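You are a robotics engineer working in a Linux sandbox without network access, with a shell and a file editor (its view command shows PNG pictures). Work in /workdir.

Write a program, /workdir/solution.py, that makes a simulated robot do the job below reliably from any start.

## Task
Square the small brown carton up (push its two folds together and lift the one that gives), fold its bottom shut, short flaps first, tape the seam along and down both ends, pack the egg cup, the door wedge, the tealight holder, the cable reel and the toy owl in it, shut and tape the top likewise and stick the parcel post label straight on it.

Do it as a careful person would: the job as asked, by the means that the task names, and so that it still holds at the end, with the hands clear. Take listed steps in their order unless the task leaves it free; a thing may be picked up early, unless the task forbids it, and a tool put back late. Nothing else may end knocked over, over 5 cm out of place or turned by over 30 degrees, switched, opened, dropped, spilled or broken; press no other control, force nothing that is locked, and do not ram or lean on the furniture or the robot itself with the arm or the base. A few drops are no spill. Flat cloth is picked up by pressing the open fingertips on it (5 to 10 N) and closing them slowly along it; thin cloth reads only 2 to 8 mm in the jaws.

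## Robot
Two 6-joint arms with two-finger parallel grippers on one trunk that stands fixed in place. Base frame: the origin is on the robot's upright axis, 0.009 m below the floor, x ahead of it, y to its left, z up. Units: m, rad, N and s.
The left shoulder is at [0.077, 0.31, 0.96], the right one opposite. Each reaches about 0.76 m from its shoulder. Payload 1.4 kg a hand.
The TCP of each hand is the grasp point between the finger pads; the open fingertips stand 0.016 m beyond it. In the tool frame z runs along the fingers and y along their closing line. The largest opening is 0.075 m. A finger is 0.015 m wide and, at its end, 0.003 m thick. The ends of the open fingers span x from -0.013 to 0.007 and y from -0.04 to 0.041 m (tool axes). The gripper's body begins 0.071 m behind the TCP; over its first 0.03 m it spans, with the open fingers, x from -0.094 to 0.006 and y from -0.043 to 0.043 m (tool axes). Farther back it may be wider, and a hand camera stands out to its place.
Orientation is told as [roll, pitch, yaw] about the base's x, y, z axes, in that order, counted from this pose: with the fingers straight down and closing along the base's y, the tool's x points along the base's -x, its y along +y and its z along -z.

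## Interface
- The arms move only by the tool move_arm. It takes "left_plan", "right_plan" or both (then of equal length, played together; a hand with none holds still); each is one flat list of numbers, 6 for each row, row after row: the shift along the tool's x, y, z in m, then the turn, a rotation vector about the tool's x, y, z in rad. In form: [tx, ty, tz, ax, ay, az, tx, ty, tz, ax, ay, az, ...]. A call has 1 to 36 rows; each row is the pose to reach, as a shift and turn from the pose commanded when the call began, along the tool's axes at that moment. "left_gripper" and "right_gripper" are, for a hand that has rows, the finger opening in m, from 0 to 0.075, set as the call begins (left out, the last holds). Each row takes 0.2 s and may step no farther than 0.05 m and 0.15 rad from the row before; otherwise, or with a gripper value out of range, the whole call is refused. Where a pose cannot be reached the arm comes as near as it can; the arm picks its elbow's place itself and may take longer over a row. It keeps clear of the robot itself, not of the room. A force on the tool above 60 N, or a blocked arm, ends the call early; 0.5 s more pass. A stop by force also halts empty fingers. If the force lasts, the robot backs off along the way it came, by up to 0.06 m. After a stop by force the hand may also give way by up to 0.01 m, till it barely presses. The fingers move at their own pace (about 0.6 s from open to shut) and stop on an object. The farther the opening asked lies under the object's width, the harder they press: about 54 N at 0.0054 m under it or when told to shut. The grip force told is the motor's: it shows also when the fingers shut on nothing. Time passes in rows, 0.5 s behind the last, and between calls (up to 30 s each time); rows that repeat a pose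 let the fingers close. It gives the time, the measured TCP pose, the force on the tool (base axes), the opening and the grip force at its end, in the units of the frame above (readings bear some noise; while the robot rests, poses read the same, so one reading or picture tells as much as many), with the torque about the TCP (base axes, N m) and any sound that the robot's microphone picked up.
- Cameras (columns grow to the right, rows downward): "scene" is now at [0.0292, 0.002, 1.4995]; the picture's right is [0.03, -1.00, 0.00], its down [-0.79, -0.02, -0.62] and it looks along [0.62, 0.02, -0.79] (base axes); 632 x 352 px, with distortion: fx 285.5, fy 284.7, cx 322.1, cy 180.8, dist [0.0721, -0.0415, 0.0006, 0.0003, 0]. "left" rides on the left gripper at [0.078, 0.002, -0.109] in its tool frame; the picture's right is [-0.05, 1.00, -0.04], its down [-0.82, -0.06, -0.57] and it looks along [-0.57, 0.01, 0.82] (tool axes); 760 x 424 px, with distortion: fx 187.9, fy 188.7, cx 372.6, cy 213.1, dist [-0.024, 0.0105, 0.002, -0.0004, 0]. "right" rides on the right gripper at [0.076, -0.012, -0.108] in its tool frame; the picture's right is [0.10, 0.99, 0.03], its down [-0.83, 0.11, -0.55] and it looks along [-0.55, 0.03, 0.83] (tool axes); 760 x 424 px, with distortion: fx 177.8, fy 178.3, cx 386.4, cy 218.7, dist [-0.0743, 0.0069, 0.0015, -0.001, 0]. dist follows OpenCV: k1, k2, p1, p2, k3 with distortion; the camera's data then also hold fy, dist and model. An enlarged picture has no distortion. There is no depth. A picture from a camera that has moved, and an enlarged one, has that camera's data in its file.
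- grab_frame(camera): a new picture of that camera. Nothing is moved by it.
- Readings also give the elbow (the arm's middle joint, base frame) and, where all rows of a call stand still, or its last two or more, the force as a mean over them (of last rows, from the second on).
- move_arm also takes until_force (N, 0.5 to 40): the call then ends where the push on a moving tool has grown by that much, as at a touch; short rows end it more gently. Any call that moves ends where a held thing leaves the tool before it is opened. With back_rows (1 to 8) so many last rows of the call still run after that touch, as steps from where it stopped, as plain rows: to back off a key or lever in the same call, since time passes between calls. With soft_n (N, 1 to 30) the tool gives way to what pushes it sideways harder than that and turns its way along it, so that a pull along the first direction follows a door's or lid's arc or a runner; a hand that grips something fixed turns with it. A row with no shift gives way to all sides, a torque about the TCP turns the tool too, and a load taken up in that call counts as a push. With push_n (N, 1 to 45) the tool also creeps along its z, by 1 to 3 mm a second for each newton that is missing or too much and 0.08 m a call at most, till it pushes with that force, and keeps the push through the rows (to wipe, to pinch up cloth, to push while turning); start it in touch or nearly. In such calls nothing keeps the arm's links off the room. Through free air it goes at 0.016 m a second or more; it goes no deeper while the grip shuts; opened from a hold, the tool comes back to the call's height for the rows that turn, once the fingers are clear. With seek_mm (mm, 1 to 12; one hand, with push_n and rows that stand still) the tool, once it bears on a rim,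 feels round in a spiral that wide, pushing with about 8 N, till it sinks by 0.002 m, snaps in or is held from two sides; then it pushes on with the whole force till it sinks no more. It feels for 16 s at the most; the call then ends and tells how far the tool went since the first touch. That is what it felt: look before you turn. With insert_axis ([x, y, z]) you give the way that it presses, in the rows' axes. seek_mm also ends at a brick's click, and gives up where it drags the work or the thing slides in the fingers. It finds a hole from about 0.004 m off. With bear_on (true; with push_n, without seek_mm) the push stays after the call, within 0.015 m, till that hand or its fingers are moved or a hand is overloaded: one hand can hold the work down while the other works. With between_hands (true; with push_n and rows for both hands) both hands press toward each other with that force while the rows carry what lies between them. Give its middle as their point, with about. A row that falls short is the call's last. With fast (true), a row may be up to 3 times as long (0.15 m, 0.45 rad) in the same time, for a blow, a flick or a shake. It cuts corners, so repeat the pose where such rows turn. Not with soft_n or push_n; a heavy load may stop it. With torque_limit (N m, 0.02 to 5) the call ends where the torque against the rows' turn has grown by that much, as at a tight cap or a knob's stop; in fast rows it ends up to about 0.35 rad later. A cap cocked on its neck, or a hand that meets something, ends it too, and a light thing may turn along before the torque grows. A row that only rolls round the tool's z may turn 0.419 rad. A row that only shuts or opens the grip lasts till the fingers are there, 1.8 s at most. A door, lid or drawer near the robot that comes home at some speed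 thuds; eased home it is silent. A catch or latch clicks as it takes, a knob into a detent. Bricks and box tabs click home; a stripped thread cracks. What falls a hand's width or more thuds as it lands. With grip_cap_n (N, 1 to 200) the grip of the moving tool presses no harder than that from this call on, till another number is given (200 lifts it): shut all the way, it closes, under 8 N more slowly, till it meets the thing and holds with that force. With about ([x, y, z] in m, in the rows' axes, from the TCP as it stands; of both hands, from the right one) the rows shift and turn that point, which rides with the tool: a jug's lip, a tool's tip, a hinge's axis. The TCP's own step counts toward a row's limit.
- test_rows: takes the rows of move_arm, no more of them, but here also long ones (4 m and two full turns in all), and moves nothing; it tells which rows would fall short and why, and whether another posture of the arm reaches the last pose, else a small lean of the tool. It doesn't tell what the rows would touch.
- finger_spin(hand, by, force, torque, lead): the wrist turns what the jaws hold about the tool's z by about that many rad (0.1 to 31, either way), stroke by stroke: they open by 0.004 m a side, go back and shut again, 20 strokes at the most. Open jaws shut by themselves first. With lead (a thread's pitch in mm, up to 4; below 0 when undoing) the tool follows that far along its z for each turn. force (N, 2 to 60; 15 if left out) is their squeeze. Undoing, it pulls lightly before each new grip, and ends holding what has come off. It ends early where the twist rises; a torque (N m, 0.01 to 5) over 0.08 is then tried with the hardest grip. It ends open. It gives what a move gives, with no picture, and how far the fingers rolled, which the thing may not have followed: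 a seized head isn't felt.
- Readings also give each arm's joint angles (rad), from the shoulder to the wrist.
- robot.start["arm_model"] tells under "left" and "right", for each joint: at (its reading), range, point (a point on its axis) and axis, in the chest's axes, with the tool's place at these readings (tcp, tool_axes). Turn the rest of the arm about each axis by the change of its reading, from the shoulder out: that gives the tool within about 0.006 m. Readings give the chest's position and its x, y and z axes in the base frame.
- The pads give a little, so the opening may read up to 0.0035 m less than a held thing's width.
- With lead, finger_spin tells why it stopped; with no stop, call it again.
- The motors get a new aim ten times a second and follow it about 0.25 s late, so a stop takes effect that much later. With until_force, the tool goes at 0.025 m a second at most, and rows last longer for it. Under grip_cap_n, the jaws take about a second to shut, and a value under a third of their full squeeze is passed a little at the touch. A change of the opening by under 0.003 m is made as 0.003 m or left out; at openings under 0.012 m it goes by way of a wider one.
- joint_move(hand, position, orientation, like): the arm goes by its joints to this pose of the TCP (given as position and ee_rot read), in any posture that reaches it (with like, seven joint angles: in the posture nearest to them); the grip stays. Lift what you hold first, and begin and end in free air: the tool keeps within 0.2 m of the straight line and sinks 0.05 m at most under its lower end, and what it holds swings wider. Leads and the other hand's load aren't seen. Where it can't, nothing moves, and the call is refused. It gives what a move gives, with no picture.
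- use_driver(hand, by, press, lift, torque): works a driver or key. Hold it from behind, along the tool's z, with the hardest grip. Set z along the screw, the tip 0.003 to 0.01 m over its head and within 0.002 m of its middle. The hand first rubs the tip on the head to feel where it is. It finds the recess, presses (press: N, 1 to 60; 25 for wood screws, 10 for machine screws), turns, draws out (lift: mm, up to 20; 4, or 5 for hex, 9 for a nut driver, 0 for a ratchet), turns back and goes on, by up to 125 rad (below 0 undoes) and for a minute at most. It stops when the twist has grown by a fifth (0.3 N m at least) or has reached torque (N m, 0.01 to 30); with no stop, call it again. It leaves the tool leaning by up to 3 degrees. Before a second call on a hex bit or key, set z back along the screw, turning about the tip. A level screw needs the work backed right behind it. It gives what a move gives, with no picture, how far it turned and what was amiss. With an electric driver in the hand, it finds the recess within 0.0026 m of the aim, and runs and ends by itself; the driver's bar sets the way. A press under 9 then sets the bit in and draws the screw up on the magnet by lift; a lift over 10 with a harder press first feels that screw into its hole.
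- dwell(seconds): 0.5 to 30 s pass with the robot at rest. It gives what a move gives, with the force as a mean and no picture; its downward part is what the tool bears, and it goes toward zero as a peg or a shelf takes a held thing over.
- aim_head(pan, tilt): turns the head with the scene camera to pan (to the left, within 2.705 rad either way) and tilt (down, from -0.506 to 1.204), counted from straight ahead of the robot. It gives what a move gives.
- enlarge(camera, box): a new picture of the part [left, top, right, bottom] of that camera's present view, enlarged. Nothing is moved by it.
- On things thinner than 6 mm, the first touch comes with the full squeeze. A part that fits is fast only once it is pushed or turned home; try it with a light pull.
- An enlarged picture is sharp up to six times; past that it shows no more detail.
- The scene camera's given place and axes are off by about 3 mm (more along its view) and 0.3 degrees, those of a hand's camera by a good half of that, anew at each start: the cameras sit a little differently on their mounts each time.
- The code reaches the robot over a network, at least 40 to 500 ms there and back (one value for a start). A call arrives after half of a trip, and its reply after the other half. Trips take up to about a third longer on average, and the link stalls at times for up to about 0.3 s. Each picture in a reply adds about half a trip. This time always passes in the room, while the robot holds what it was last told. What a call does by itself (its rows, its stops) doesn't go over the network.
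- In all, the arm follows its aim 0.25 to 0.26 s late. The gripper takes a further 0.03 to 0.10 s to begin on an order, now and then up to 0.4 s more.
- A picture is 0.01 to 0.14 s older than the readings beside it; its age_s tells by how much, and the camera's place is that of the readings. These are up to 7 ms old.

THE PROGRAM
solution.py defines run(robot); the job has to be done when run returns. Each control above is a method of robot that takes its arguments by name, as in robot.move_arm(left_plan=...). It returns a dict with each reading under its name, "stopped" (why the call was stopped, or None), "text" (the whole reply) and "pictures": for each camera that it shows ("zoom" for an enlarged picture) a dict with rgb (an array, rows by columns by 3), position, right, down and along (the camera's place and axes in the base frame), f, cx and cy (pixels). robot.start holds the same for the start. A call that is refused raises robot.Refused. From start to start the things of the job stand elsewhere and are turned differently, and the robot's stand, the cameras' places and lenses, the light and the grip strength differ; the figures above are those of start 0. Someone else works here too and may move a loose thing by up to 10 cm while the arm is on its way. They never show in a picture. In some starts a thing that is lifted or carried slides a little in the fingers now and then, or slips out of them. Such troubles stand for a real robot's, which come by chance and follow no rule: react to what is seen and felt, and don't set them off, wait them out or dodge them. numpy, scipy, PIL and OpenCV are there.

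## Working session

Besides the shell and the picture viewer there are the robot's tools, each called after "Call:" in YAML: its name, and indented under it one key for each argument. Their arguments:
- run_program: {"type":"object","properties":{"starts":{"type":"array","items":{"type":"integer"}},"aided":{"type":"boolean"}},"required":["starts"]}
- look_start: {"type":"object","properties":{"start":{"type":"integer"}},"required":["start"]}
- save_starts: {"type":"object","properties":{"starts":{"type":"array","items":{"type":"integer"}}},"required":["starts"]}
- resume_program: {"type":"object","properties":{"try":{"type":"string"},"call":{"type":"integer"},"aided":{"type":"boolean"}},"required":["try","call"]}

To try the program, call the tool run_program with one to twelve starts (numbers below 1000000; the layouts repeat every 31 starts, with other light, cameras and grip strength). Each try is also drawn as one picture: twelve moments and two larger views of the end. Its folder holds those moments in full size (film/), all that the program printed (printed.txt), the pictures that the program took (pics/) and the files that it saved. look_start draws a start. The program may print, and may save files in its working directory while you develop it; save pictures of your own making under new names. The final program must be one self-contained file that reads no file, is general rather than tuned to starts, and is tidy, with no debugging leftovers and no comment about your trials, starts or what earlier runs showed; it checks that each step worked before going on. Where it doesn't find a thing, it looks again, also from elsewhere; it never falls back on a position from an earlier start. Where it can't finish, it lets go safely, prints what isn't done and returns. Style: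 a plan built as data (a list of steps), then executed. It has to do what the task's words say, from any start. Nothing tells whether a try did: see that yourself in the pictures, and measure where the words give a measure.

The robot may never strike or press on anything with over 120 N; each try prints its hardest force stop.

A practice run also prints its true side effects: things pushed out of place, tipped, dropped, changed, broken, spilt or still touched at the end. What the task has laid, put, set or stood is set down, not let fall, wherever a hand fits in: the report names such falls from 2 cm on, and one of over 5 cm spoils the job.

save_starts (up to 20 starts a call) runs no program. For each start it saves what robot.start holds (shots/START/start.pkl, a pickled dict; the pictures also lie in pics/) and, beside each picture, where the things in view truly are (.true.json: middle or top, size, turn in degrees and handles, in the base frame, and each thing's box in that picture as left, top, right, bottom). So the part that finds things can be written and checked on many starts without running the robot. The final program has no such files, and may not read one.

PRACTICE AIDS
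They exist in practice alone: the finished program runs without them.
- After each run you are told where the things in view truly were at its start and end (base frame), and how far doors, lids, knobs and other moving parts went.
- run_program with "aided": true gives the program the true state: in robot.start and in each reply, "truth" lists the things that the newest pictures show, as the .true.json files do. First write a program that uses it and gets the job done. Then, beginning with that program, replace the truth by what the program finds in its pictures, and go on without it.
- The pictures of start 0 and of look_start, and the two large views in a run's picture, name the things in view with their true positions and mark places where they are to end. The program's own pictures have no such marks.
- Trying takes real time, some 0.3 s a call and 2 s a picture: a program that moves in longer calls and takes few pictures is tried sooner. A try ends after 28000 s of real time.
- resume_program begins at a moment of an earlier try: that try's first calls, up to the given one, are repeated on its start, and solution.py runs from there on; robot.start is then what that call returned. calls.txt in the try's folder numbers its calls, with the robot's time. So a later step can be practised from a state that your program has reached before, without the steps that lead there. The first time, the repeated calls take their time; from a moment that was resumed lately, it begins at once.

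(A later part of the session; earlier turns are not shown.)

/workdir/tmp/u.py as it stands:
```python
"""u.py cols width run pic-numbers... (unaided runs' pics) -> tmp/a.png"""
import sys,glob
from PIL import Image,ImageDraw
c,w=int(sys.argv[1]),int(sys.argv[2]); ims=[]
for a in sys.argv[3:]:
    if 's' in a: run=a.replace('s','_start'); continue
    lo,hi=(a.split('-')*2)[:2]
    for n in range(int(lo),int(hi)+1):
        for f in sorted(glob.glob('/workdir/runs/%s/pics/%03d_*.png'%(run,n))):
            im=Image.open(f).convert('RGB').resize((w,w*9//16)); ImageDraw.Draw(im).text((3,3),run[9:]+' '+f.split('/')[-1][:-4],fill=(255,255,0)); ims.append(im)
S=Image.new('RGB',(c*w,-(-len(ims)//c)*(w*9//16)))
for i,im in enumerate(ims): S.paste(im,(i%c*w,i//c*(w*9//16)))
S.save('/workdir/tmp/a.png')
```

View /workdir/runs/076_start1098/film.png

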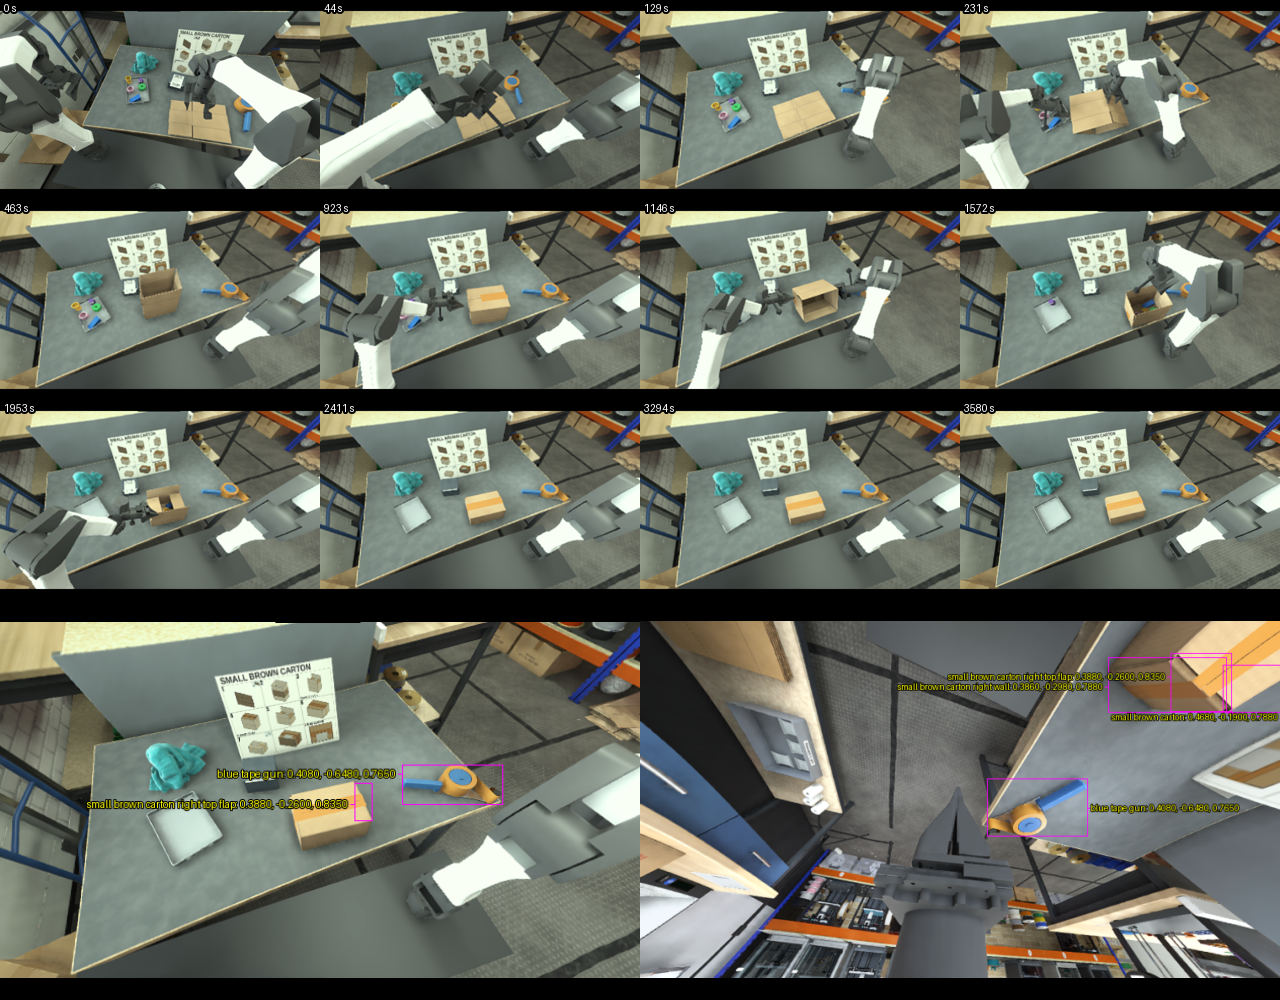

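View /workdir/tmp/a.png

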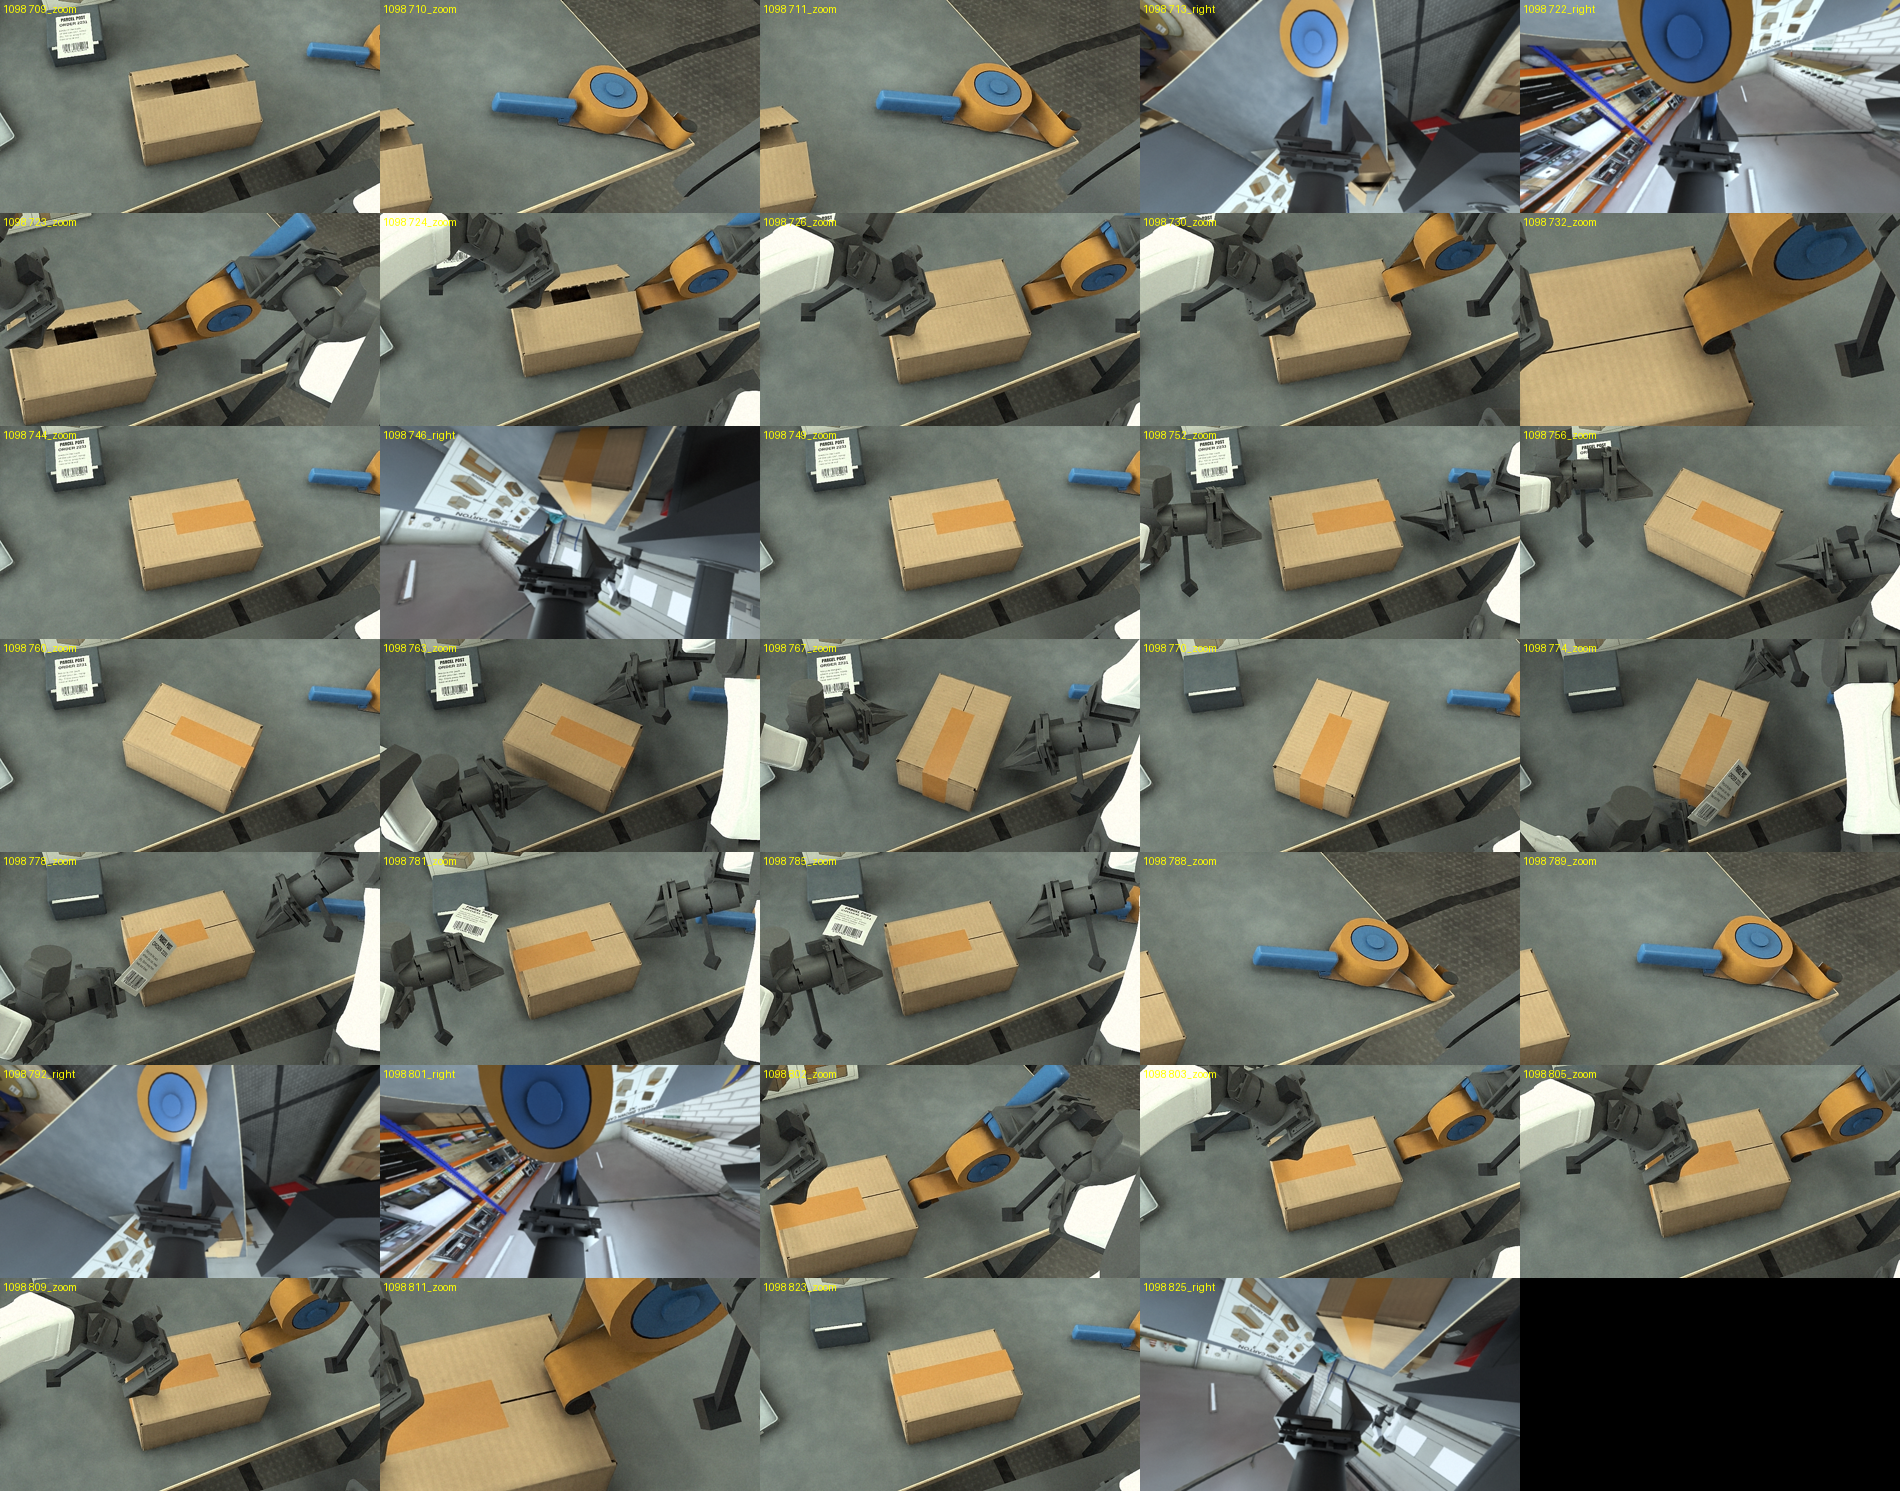

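```bash
cd /workdir && grep -n -i "feeder" src/*.py | grep -v "^src/label" | cut -c1-220; wc -c src/*.py; cat src/carry.py
```

```text
src/bench.py:125:        return see_label(view or self.view_of(self.label.p, 0.22), self.level, self.level + FEEDER_HEIGHT, AHEAD, self.rig.obstacles['leaflet'])
src/bench.py:128:        place = self.label.p if self.label else self.table.at(0.4, 0.8, FEEDER_HEIGHT)
src/bench.py:130:        self.rig.obstacles['feeder'] = [Box(self.label * Pose([0.026, 0, -FEEDER_HEIGHT / 2]), (0.06, 0.06, FEEDER_HEIGHT / 2))]
src/find.py:325:LABEL_LENGTH, FEEDER_HEIGHT = 0.114, 0.075
src/square.py:43:    now, boxes = left_fold(bench), [box for name in ('feeder', 'tray', 'leaflet') for box in bench.rig.obstacles[name]]
 12215 src/bench.py
  2192 src/carry.py
  6415 src/dev.py
  4277 src/fake.py
 23074 src/find.py
  8054 src/fold.py
  9876 src/handle.py
   109 src/head.py
  9395 src/kin.py
  6181 src/label.py
  3258 src/main.py
  7566 src/pack.py
 15008 src/rig.py
  9749 src/see.py
  8572 src/square.py
 13054 src/tape.py
  4315 src/tools.py
  7175 src/touch.py
150485 total
from fold import *  # LOCAL

# ---------------------------------------------------------------- taking things up and laying them down


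def before(pose, gap):
    """Where the open fingers come to a pose from: from above, or from the side if one of them goes under the thing."""
    return pose.back(gap) if abs(pose.R[2, 1]) > 0.7 else pose.moved(gap * UP)


def opening_for(pose, width):
    return min(0.075, width + 0.033 - 0.017 * pose.R[2, 1] ** 2)


def take_up(bench, hand, name, find, grip, width, squeeze):
    """Comes over a thing, looks once more from there, and lifts it. grip(thing) is the hand's pose on what find() gave."""
    rig, pose = bench.rig, grip(find())
    opening = opening_for(pose, width)
    rig.travel(hand, before(pose, 0.07), opening)
    planned, pose = pose, grip(find(hand))
    log('hover', name, np.round((pose.p - planned.p) * 1000), '%.1f' % (pose.angle_to(planned) / DEG))  # DEV
    require(max(norm(pose.p - planned.p), 0.06 * pose.angle_to(planned)) < 0.02 + 0.008 * bench.attempt, 'the %s has been moved' % name)
    if norm(rig.aim[hand].p - pose.p) > 0.15:
        rig.travel(hand, before(pose, 0.07))
    rig.move({hand: before(pose, 0.04)}, step=0.015)
    rig.true_up(hand)
    rig.move({hand: pose.moved(-0.004 * UP)}, step=0.012, rest=1)
    rig.grip(hand, 0, 7, grip_cap_n=squeeze)
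    log('take', hand, name, rig.width(hand), '%.4f' % width, np.round((rig.pose(hand).p - pose.p) * 1000))  # DEV
    if not 0.5 * width < rig.width(hand) < width + 0.015:
        rig.grip(hand, opening)
        raise Failed('the %s is not in the hand' % name)
    bench.hold(hand, name, pose)
    rig.move({hand: pose.moved(0.07 * UP)}, step=0.015, rest=1)
    bench.confirm_load(hand)


def lay_down(bench, hand, pose):
    """Sets what the hand holds down on the table, with the hand in this pose."""
    rig = bench.rig
    rig.travel(hand, pose.moved(0.05 * UP))
    bench.confirm_load(hand)
    rig.move({hand: pose.moved(-0.003 * UP)}, step=0.008, rest=1)
    bench.let_go(hand, pose)
    rig.move({hand: pose.moved(-0.002 * UP)}, rest=2)
    rig.grip(hand, opening_for(pose, rig.width(hand)))
    rig.move({hand: before(pose, 0.075)}, step=0.015)
```

```bash
cd /workdir && python3 tmp/u.py 2 900 076s1098 756 767 774 781
```

```text
(no output)
```

View /workdir/tmp/a.png

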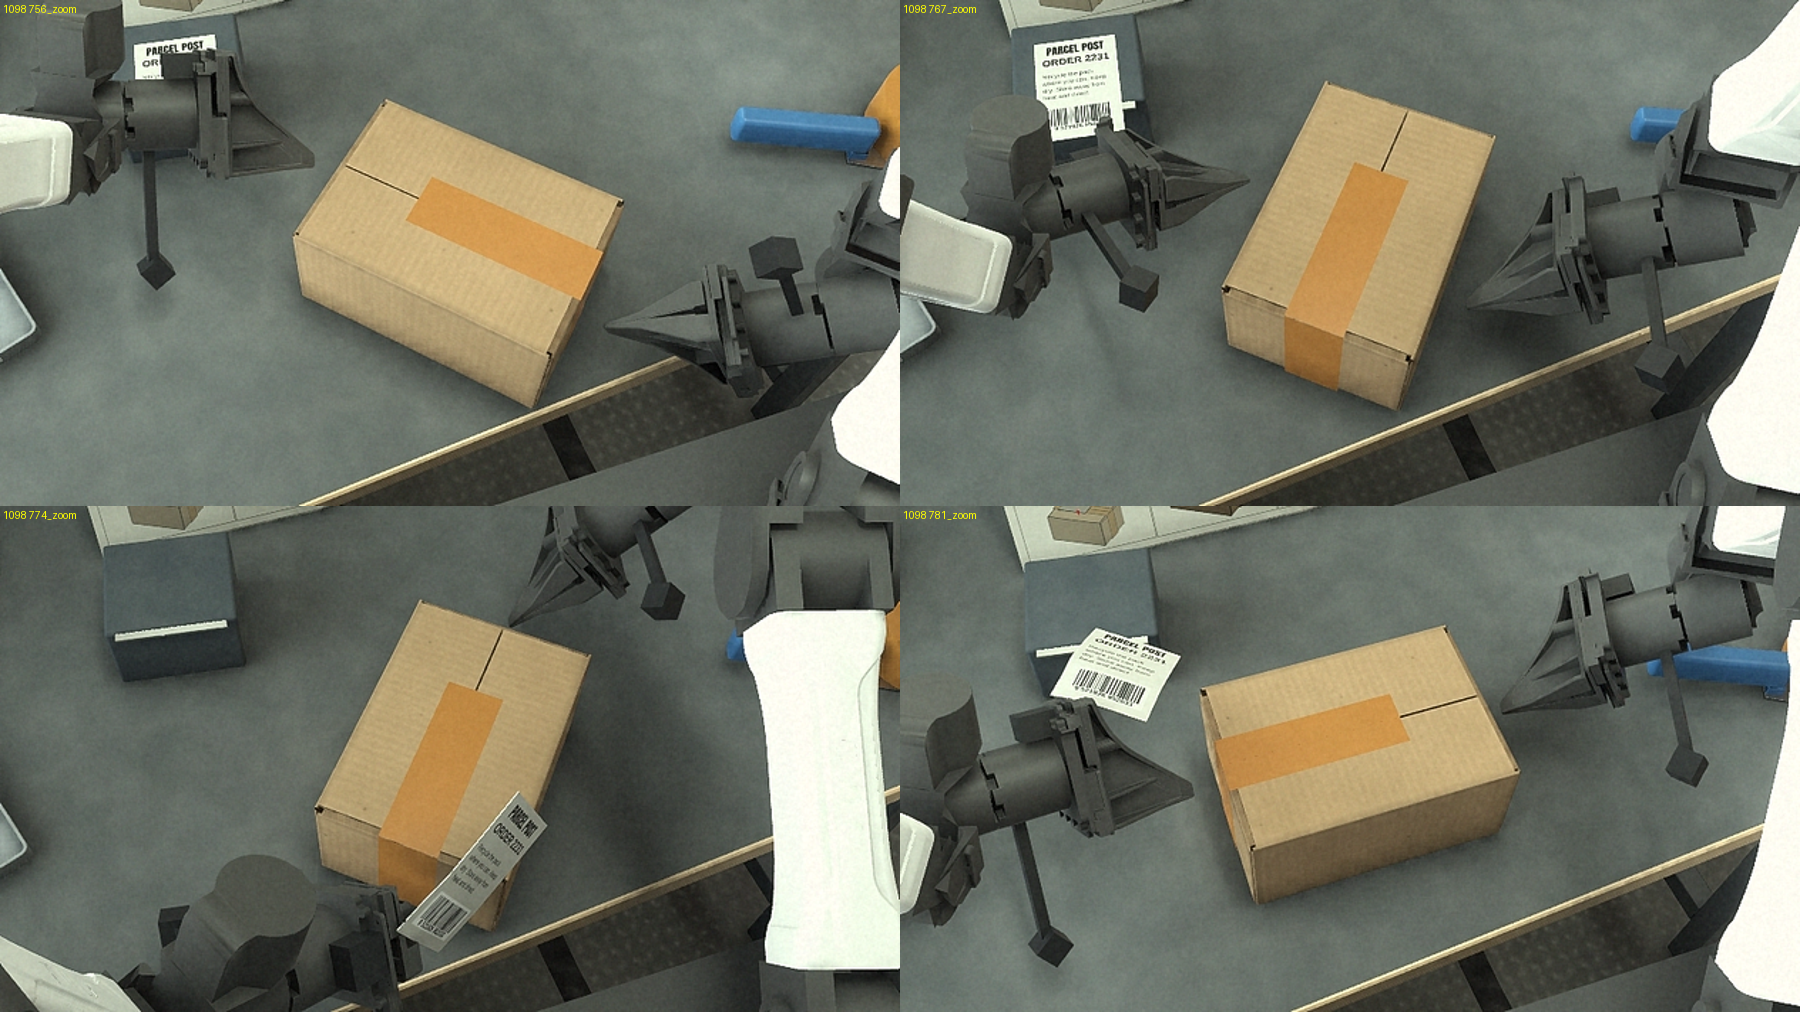

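```bash
cd /workdir && cat src/handle.py src/touch.py
```

```text
from bench import *  # LOCAL

# ---------------------------------------------------------------- moving the carton

ACROSS = -90 * DEG
PINCHES = [(slant, side) for slant in range(-50, 51, 10) for side in (1, -1) if slant * side <= 20]


def bring(rig, goals, openings=None):
    """Takes the hands to these poses, one after the other; a hand that is in the way makes room and comes second."""
    def go(hand):
        rig.travel(hand, goals[hand], openings[hand] if openings else 0.0)

    first, *second = goals
    q = rig.arm[first].inverse([goals[first]])[0]
    if second and rig.room(first, q)[0] < min(0.03, rig.room(first, q, None, ['arm'])[0]):
        rig.park(*second)
    go(first)
    for hand in second:
        try:
            go(hand)
        except NoWay:
            rig.park(first)
            go(hand)
            go(first)


def take_hold(bench, ways, exactly=False):
    """Comes to the first touch of each hand."""
    bring(bench.rig, {h: eased(way[0], 0.022) for h, way in ways.items()})
    bench.confirm_carton()
    if exactly:
        bench.rig.true_up(*ways)
    bench.rig.move({h: [eased(way[0]), way[0]] for h, way in ways.items()}, step=0.012, turn=0.09, rest=1)


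def let_off(rig, ways, gap=0.025):
    rig.move({h: [eased(way[-1]), eased(way[-1], gap)] for h, way in ways.items()}, step=0.012)


def shove(bench, spot, turn, repeats=0):
    """Slides and turns the standing carton between two fingertips, low enough not to tip it; a repeat presses harder and aims farther."""
    rig, carton = bench.rig, bench.carton
    shift, turn = np.r_[spot[:2] - carton.pose.p[:2], 0], turn + repeats * np.clip(turn / 2, -0.08, 0.08)
    shares = np.linspace(0, 1, 2 + int(max(abs(turn) / (18 * DEG), norm(shift) / 0.06)))
    cartons = [carton.at(carton.pose.turned(UP, s * turn).moved(s * shift)) for s in shares]
    halfway = carton.at(carton.pose.turned(UP, turn / 2))
    left = min(range(4), key=lambda side: halfway.on_wall(side, 1)[1][1])
    height = np.clip(bench.level + 0.1 - carton.pose.p[2], -0.022, 0.025)
    touches = {h: [Touch(*c.on_wall(side, 5 + 0.6 * repeats, height)) for c in cartons] for h, side in zip(HANDS, (left, left ^ 1))}
    ways = steer(rig, touches, [c.panels() for c in cartons])
    take_hold(bench, ways)
    bench.expect(cartons[-1])
    rig.move(ways, step=0.012, turn=0.09, rest=2)
    let_off(rig, ways)
    bench.find_carton()


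def lead(rig, hand, way, opening, squeeze):
    """Of these poses, the first leads to a pinch and the last two away from it; the thing is led along the others."""
    rig.move({hand: way[1]}, step=0.015, rest=1)
    rig.grip(hand, 0, 6, grip_cap_n=squeeze)
    try:
        rig.move({hand: way[2:-2]}, step=0.012, turn=0.08, rest=2)
    finally:
        rig.grip(hand, opening)
    rig.move({hand: way[-2]}, step=0.008, rest=2)
    rig.move({hand: way[-1]}, step=0.015)
    rig.park()


def lead_by_flap(bench, options, poses, result, scenes=None):
    """One hand leads the carton by a flap, along the poses(*option) that suit it best."""
    rig = bench.rig
    picks = {h: choose(rig, h, options, poses, 0.003, scenes, ('carton', 'arm')) for h in HANDS}
    hand = min(picks, key=lambda h: picks[h][1])
    way = poses(*picks[hand][0])
    log('choose lead', hand, np.round(picks[hand][0], 3).tolist(), '%.2f' % picks[hand][1])  # DEV
    rig.park(OTHER[hand])
    rig.travel(hand, way[0], 0.05)
    bench.confirm_carton()
    bench.expect(result, bench.carton)
    lead(rig, hand, way, 0.05, 25)
    bench.find_carton()


def draw(bench, spot, turn):
    """Slides and turns the carton by a flap; as long as both its ends are open, a squeeze would flatten it again."""
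    carton = bench.carton
    goal = carton.at(carton.pose.turned(UP, turn).moved(np.r_[spot[:2] - carton.pose.p[:2], 0]))

    def poses(flap, slant, side):
        along = carton.wall(flap).R[:, 0]
        start = Pose(carton.on_flap(flap, 0)[0], axes(leaning(along, slant * DEG), side * along))
        end = goal.pose * carton.pose.inv() * start
        return [start.moved(0.055 * UP), start, end, end, end.moved(0.055 * UP)]

    lead_by_flap(bench, {(flap, slant, side): abs(slant) / 100 + 5 * abs(carton.flaps[1, flap])
                         for flap in range(4) for slant, side in PINCHES}, poses, goal)


def set_carton(bench, spot, yaw=ACROSS, slack=0.02):
    """Brings the carton to this spot and turn by the shorter way; from afar, only one hand reaches it."""
    for repeats in range(5):
        pose, flaps = bench.carton.pose, bench.carton.flaps
        turn = wrap(yaw - bearing(pose.R[:, 0]), math.pi)
        if norm(spot[:2] - pose.p[:2]) < slack and abs(turn) < 5.5 * slack:
            return
        if flaps.max() > 70 * DEG and (pose.p[0] < 0.58 or flaps[1].min() > 20 * DEG):
            shove(bench, spot, turn, repeats)
        else:
            draw(bench, spot, turn)
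        slack *= 1.2
    raise Failed('the carton does not stay where it is put')


def half_turn(bench):
    """Turns the carton till its taped end, passing on the robot's side, is on the left."""
    bench.find_carton()
    for count in range(6):
        lid = bench.carton.lid()
        end = max((1, -1), key=lambda end: taped(bench.view, bench.level, lid, np.outer((.05, .065, .08, .095), end * AHEAD)).sum())
        to_go = (bearing(end * lid.R[:, 0]) / DEG - 30) % 360 - 60
        if to_go < 60:
            return set_carton(bench, bench.spot)
        shove(bench, bench.spot, ((132 if to_go > 150 else 42) - to_go) * DEG, max(0, count - 1))
        bench.rig.park()
        bench.find_carton()
    raise Failed('the carton does not turn')


def lay_over(bench, spot):
    """Lifts the standing carton by a fingertip on each end wall, near the robot's side; its weight and their twist lay it over.

    It comes down going forward, so that the table sweeps its flaps back if it has not turned all the way."""
    rig, carton = bench.rig, bench.carton
    axis, pivot = heading(bearing(carton.pose.R[:, 0])), vec(0, -0.041, -0.003)
    poses = []
    for share, short, angle, rise in ((0, 0, 0, 0), (0.2, 0.016, 12, 0.04), (0.7, 0.056, 45, 0.08), (1, 0.08, 80, 0.07), (1, 0.07, 90, 0.025),
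                                      (1, 0, 90, -0.01)):
        turned = carton.pose.turned(axis, -angle * DEG, carton.pose.at(pivot))
        poses.append(turned.moved(np.r_[share * (spot[:2] - carton.pose.at(pivot)[:2]), rise] - short * AHEAD))
    touches = {hand: [Touch(pose.at(pivot - side * (Carton.LENGTH / 2 + Carton.BOARD) * AHEAD), 9.2 * side * axis, twist=-side * pose.angle_to(before))
                      for before, pose in zip(poses[:1] + poses, poses)] for hand, side in zip(HANDS, (1, -1))}
    ways = steer(rig, touches, [carton.at(pose).panels() for pose in poses])
    take_hold(bench, ways, exactly=True)
    bench.expect(carton.at(poses[-1]).resting(bench.level), carton)
    state(bench, (0, [np.round((rig.pose(h).p - rig.aim[h].p) * 1000) for h in HANDS]))  # DEV
    rig.move(ways, step=0.01, turn=0.1, rest=1)
    state(bench, (5, [np.round((rig.pose(h).p - rig.aim[h].p) * 1000) for h in HANDS]))  # DEV
    let_off(rig, ways)


def stand_up(bench, spot):
    """Pinches the lying carton's upper flap on the robot's side and raises that end till the carton stands."""
    carton = bench.carton
    axis = heading(bearing(carton.pose.R[:, 0]))
    ahead = np.cross(UP, axis)
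    pinch = carton.pose.local(carton.pose.p - 0.108 * ahead + (Carton.WIDTH + Carton.BOARD) / 2 * UP)
    shift = np.r_[vec(max(spot[0] - 0.02, 0.385), spot[1]) - carton.pose.p[:2], 0]

    def raised(angle, lift=0.0):
        pose = carton.pose.turned(axis, -angle * DEG).moved(min(1, angle / 55) * shift - 0.06 * math.sin(2 * angle * DEG) * ahead)
        return carton.at(pose).resting(bench.level + lift)

    stages = {angle: raised(angle, 0.012 * (0 < angle < 90)).pose for angle in (0, 12, 25, 32, 39, 45, 60, 65, 70, 80, 90)}

    def poses(first, last, slant, side):
        def pinching(angle, pitch):
            along = rot(axis, -pitch * DEG) @ ahead
            return Pose(stages[angle].at(pinch), axes(math.cos(slant * DEG) * along + math.sin(slant * DEG) * axis, side * axis))

        start, end = pinching(0, first), pinching(90, last).moved(0.02 * ahead)
        return [start.moved(-0.047 * ahead + first * 5e-4 * (ahead + UP)), start, pinching(first, first), pinching(45, 45), pinching(last, last),
                pinching(last, last).moved(-0.012 * UP), end, end.moved(0.05 * UP)]

    lead_by_flap(bench, {(first, last, slant, side): (first / 48) ** 2 + (90 - last) / 100 + abs(slant) / 200
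                         for first in (12, 25, 32, 39) for last in (60, 65, 70, 80) for slant, side in PINCHES}, poses, raised(90))
    require(abs(bench.carton.pose.R[2, 2]) > 0.9, 'the carton does not stand')


def stand_bottom_up(bench):
    if abs(bench.carton.pose.R[2, 2]) < 0.9:
        stand_up(bench, bench.spot)


def quarter_turns(bench):
    """Finds the half taped carton and tells how far it has been turned over."""
    bench.rig.park()
    pose = bench.find_carton().pose
    turns = see_quarter_turns(bench.view, bench.level, bench.carton)
    log('quarter turns', turns)  # DEV
    pose = Pose(pose.p, rot(UP, bearing(pose.R[:, 0])) @ rot(AHEAD, -turns * 90 * DEG))
    bench.expect(Carton(pose, 90 * DEG, np.outer((0, 90 * DEG), np.ones(4))).resting(bench.level))
    bench.find_carton()
    return turns


def turn_over(bench):
    spot = vec(max(0.455, bench.spot[0] + 0.01), bench.spot[1] - 0.06)
    if quarter_turns(bench) == 0:
        set_carton(bench, bench.spot, ACROSS, 0.03)
        lay_over(bench, spot)
    if quarter_turns(bench) == 1:
        if bench.carton.pose.p[0] < 0.55:
            set_carton(bench, spot, ACROSS, 0.06)
        stand_up(bench, bench.packing_spot)
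    require(quarter_turns(bench) == 2, 'the carton has not turned over')
from find import *  # LOCAL

# ---------------------------------------------------------------- choosing how to hold the hands

TIP = vec(0, 0, 0.011)
TIP_RADIUS = 0.006
UNREACHED = 1000.0


def all_turns(spacing=14 * DEG):
    """Tool axes, evenly spread, with the fingers anywhere from straight down to level."""
    turns = []
    for tilt in np.arange(0.5, 7) * spacing:
        for yaw in np.linspace(-math.pi, math.pi, round(2 * math.pi * math.sin(tilt) / spacing), endpoint=False):
            z = leaning(heading(yaw), tilt)
            turns += [axes(z, rot(z, roll) @ -heading(yaw)) for roll in np.arange(16) * math.pi / 8]
    return np.array(turns)


TURNS = all_turns()


def shortfall(value, wanted):
    return np.maximum(1 - value / wanted, 0) ** 2


def strain(rig, hand, p, R, opening=0.0, boxes=(), ignore=()):
    """The postures for these poses, and how awkward each is: near the arm's limits, these boxes or anything else.

    The fingertips may touch the boxes. The rig's whim makes a repeated attempt choose differently."""
    q, slack = rig.arm[hand].solve(p, R)
    cost, kept = np.full(len(q), UNREACHED), slack > 0.02
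    if kept.any():
        cost[kept] = 1.5 * shortfall(slack[kept], 0.3) + 2 * shortfall(rig.room(hand, q[kept], opening, ignore), 0.02)
    if kept.any() and boxes:
        middles, radii = rig.balls(hand, q[kept], opening)
        gaps = np.min([box.distance(middles) for box in boxes], 0) - radii
        cost[kept] += shortfall(gaps[:, np.r_[2:9, 11:18]].min(1), 0.008) + 2 * shortfall(gaps[:, 18:].min(1), 0.02)
    return q, cost + rig.whim * rig.random.random(len(q))


def rate(rig, hand, options, poses, opening=0.0, scenes=None, ignore=()):
    """The options' own costs, with how ill poses(*option) suit the arm added to them."""
    costs = []
    for k, column in enumerate(zip(*(poses(*option) for option in options))):
        p, R = np.array([pose.p for pose in column]), np.array([pose.R for pose in column])
        costs.append(strain(rig, hand, p, R, opening, scenes[k] if scenes else (), ignore)[1])
    rig.costs = np.array(costs)  # DEV
    return np.max(costs, 0) + 0.3 * np.mean(costs, 0) + list(options.values())


def choose(rig, hand, options, *rating):
    """The best rated of the options, and its cost."""
    total = rate(rig, hand, options, *rating)
    log_choice(hand, list(options)[total.argmin()], total.min(), rig.costs[:, total.argmin()])  # DEV
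    return list(options)[total.argmin()], total.min()


class Touch:
    """The shut fingers push on a point: with their tips, or with a flank just behind the tips if it is on an edge.

    With a twist, they should have turned so far about their push since the touch before."""
    FLANKS = unit([[-.72, .1, -.69], [-.72, -.1, -.69], [0, .2, -1], [0, -.2, -1]])

    def __init__(self, point, force, on_edge=False, twist=0.0):
        self.point, self.force, self.on_edge, self.twist = point, force, on_edge, twist

    def choices(self, rig, hand, boxes, ignore, keep=400):
        """The best poses for it, with their postures, balls and costs."""
        p = self.point - TIP_RADIUS * unit(self.force) - TURNS @ TIP
        q, cost = strain(rig, hand, p, TURNS, 0.0, boxes, ignore)
        push = unit(self.force) @ TURNS
        cost += 5 * (push @ self.FLANKS.T).max(1) ** 2 + 0.3 * (1 + TURNS[:, 2, 2]) if self.on_edge else 0.3 * (1 - push[:, 2])
        best = np.argsort(cost)[:keep]
        if cost[best[0]] >= UNREACHED:
            raise Failed('the %s arm cannot reach there' % hand)
        middles, radii = rig.balls(hand, q[best], 0.0)
        return dict(touch=self, p=p[best], R=TURNS[best], q=q[best], cost=cost[best], middles=middles, radii=radii)


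def cheapest(rig, choices, others):
    """The cheapest smooth way through the stages' choices that stays off the other arm's balls."""
    total, steps = 0, []
    for k, choice in enumerate(choices):
        if k:
            sums = total + 2 * (((choice['q'][:, None] - choices[k - 1]['q']) * [1, .5, .5, 1, 1, .6]) ** 2).sum(-1)
            if choice['touch'].twist:
                swept = np.cross(unit(choice['touch'].force), choices[k - 1]['R'], axisb=1, axisc=1)
                sums += 6 * (np.einsum('iab,jab->ij', choice['R'], swept) / 2 - choice['touch'].twist) ** 2
            steps.append(sums.argmin(1))
            total = sums.min(1)
        total = total + choice['cost']
        if others:
            total = total + 3 * shortfall(rig.apart((choice['middles'], choice['radii']), others[k]), 0.055)
    picks = [int(total.argmin())]
    for step in steps[::-1]:
        picks.insert(0, step[picks[0]])
    return total.min(), picks


def steer(rig, touches, scenes, ignore=()):
    """An aim for each touch of one hand or both; scenes holds the boxes that are about at each."""
    ignore = ('carton', *ignore) + (('arm',) if len(touches) == 2 else ())
    choices = {h: [t.choices(rig, h, boxes, ignore) for t, boxes in zip(touches[h], scenes)] for h in touches}
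    results = []
    for order in itertools.permutations(touches):
        picks, costs, others = {}, {}, None
        for h in order * len(order):
            costs[h], picks[h] = cheapest(rig, choices[h], others)
            others = [(c['middles'][i], c['radii']) for c, i in zip(choices[h], picks[h])]
        results.append((sum(costs.values()), picks))
    picks = min(results, key=lambda r: r[0])[1]
    log('steer %.1f' % min(r[0] for r in results), *[h[0] + ' ' + ','.join('%.0f' % (10 * c['cost'][i]) for c, i in zip(choices[h], picks[h])) for h in touches])  # DEV
    return {h: [Aim(Pose(c['p'][i], c['R'][i]), t.force) for t, c, i in zip(touches[h], choices[h], picks[h])]
            for h in touches}


def eased(aim, gap=0.0):
    """An aim without its force, drawn back by this gap."""
    return aim.moved(-gap * unit(aim.force))


def fingertips(point, z, x):
    """The pose with the ends of the fingers at this point."""
    return Pose(point, axes(z, x)).back(0.016)


def viewing_postures(rig, hand, points, side=UP, boxes=()):
    """Postures, best first, in which the hand's camera sees these points from near by and from about this side."""
    arm, view, middle = rig.arm[hand], rig.camera[hand], points.mean(0)
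    postures = rig.random.uniform([-1.3, -.5, .8, -1.3, -1.3, -1.8], [1.3, 1.1, 2.6, 1.3, 1.3, 1.8], (60000, 6))
    p, R = arm.chain(postures)[:2]
    away = p + R @ view.mount.p - middle
    postures = postures[(norm(away) < 0.5) & (unit(away) @ side > 0.55 + 0.4 * bool(boxes)) & ((unit(away) * R[..., 2]).sum(1) < -0.4)][:1500]
    rated = []
    for q in postures[rig.room(hand, postures) > 0.05] if len(postures) else ():
        view.pose, view.arms = arm.forward(q) * view.mount, rig.balls(hand, q)
        seen = view.shows(points, 15) & ~hidden(view, points) & (ray_depths(view.pose.p, points - view.pose.p, boxes) > 0.97)
        rated.append((seen.mean() - norm(view.pose.p - middle), q))
    if len(rated) < 6:
        raise Failed('the %s hand finds no place to look from' % hand)
    log('viewing', hand, len(rated), '%.2f' % max(r[0] for r in rated))  # DEV
    return np.array([q for _, q in sorted(rated, key=lambda r: -r[0])])
```

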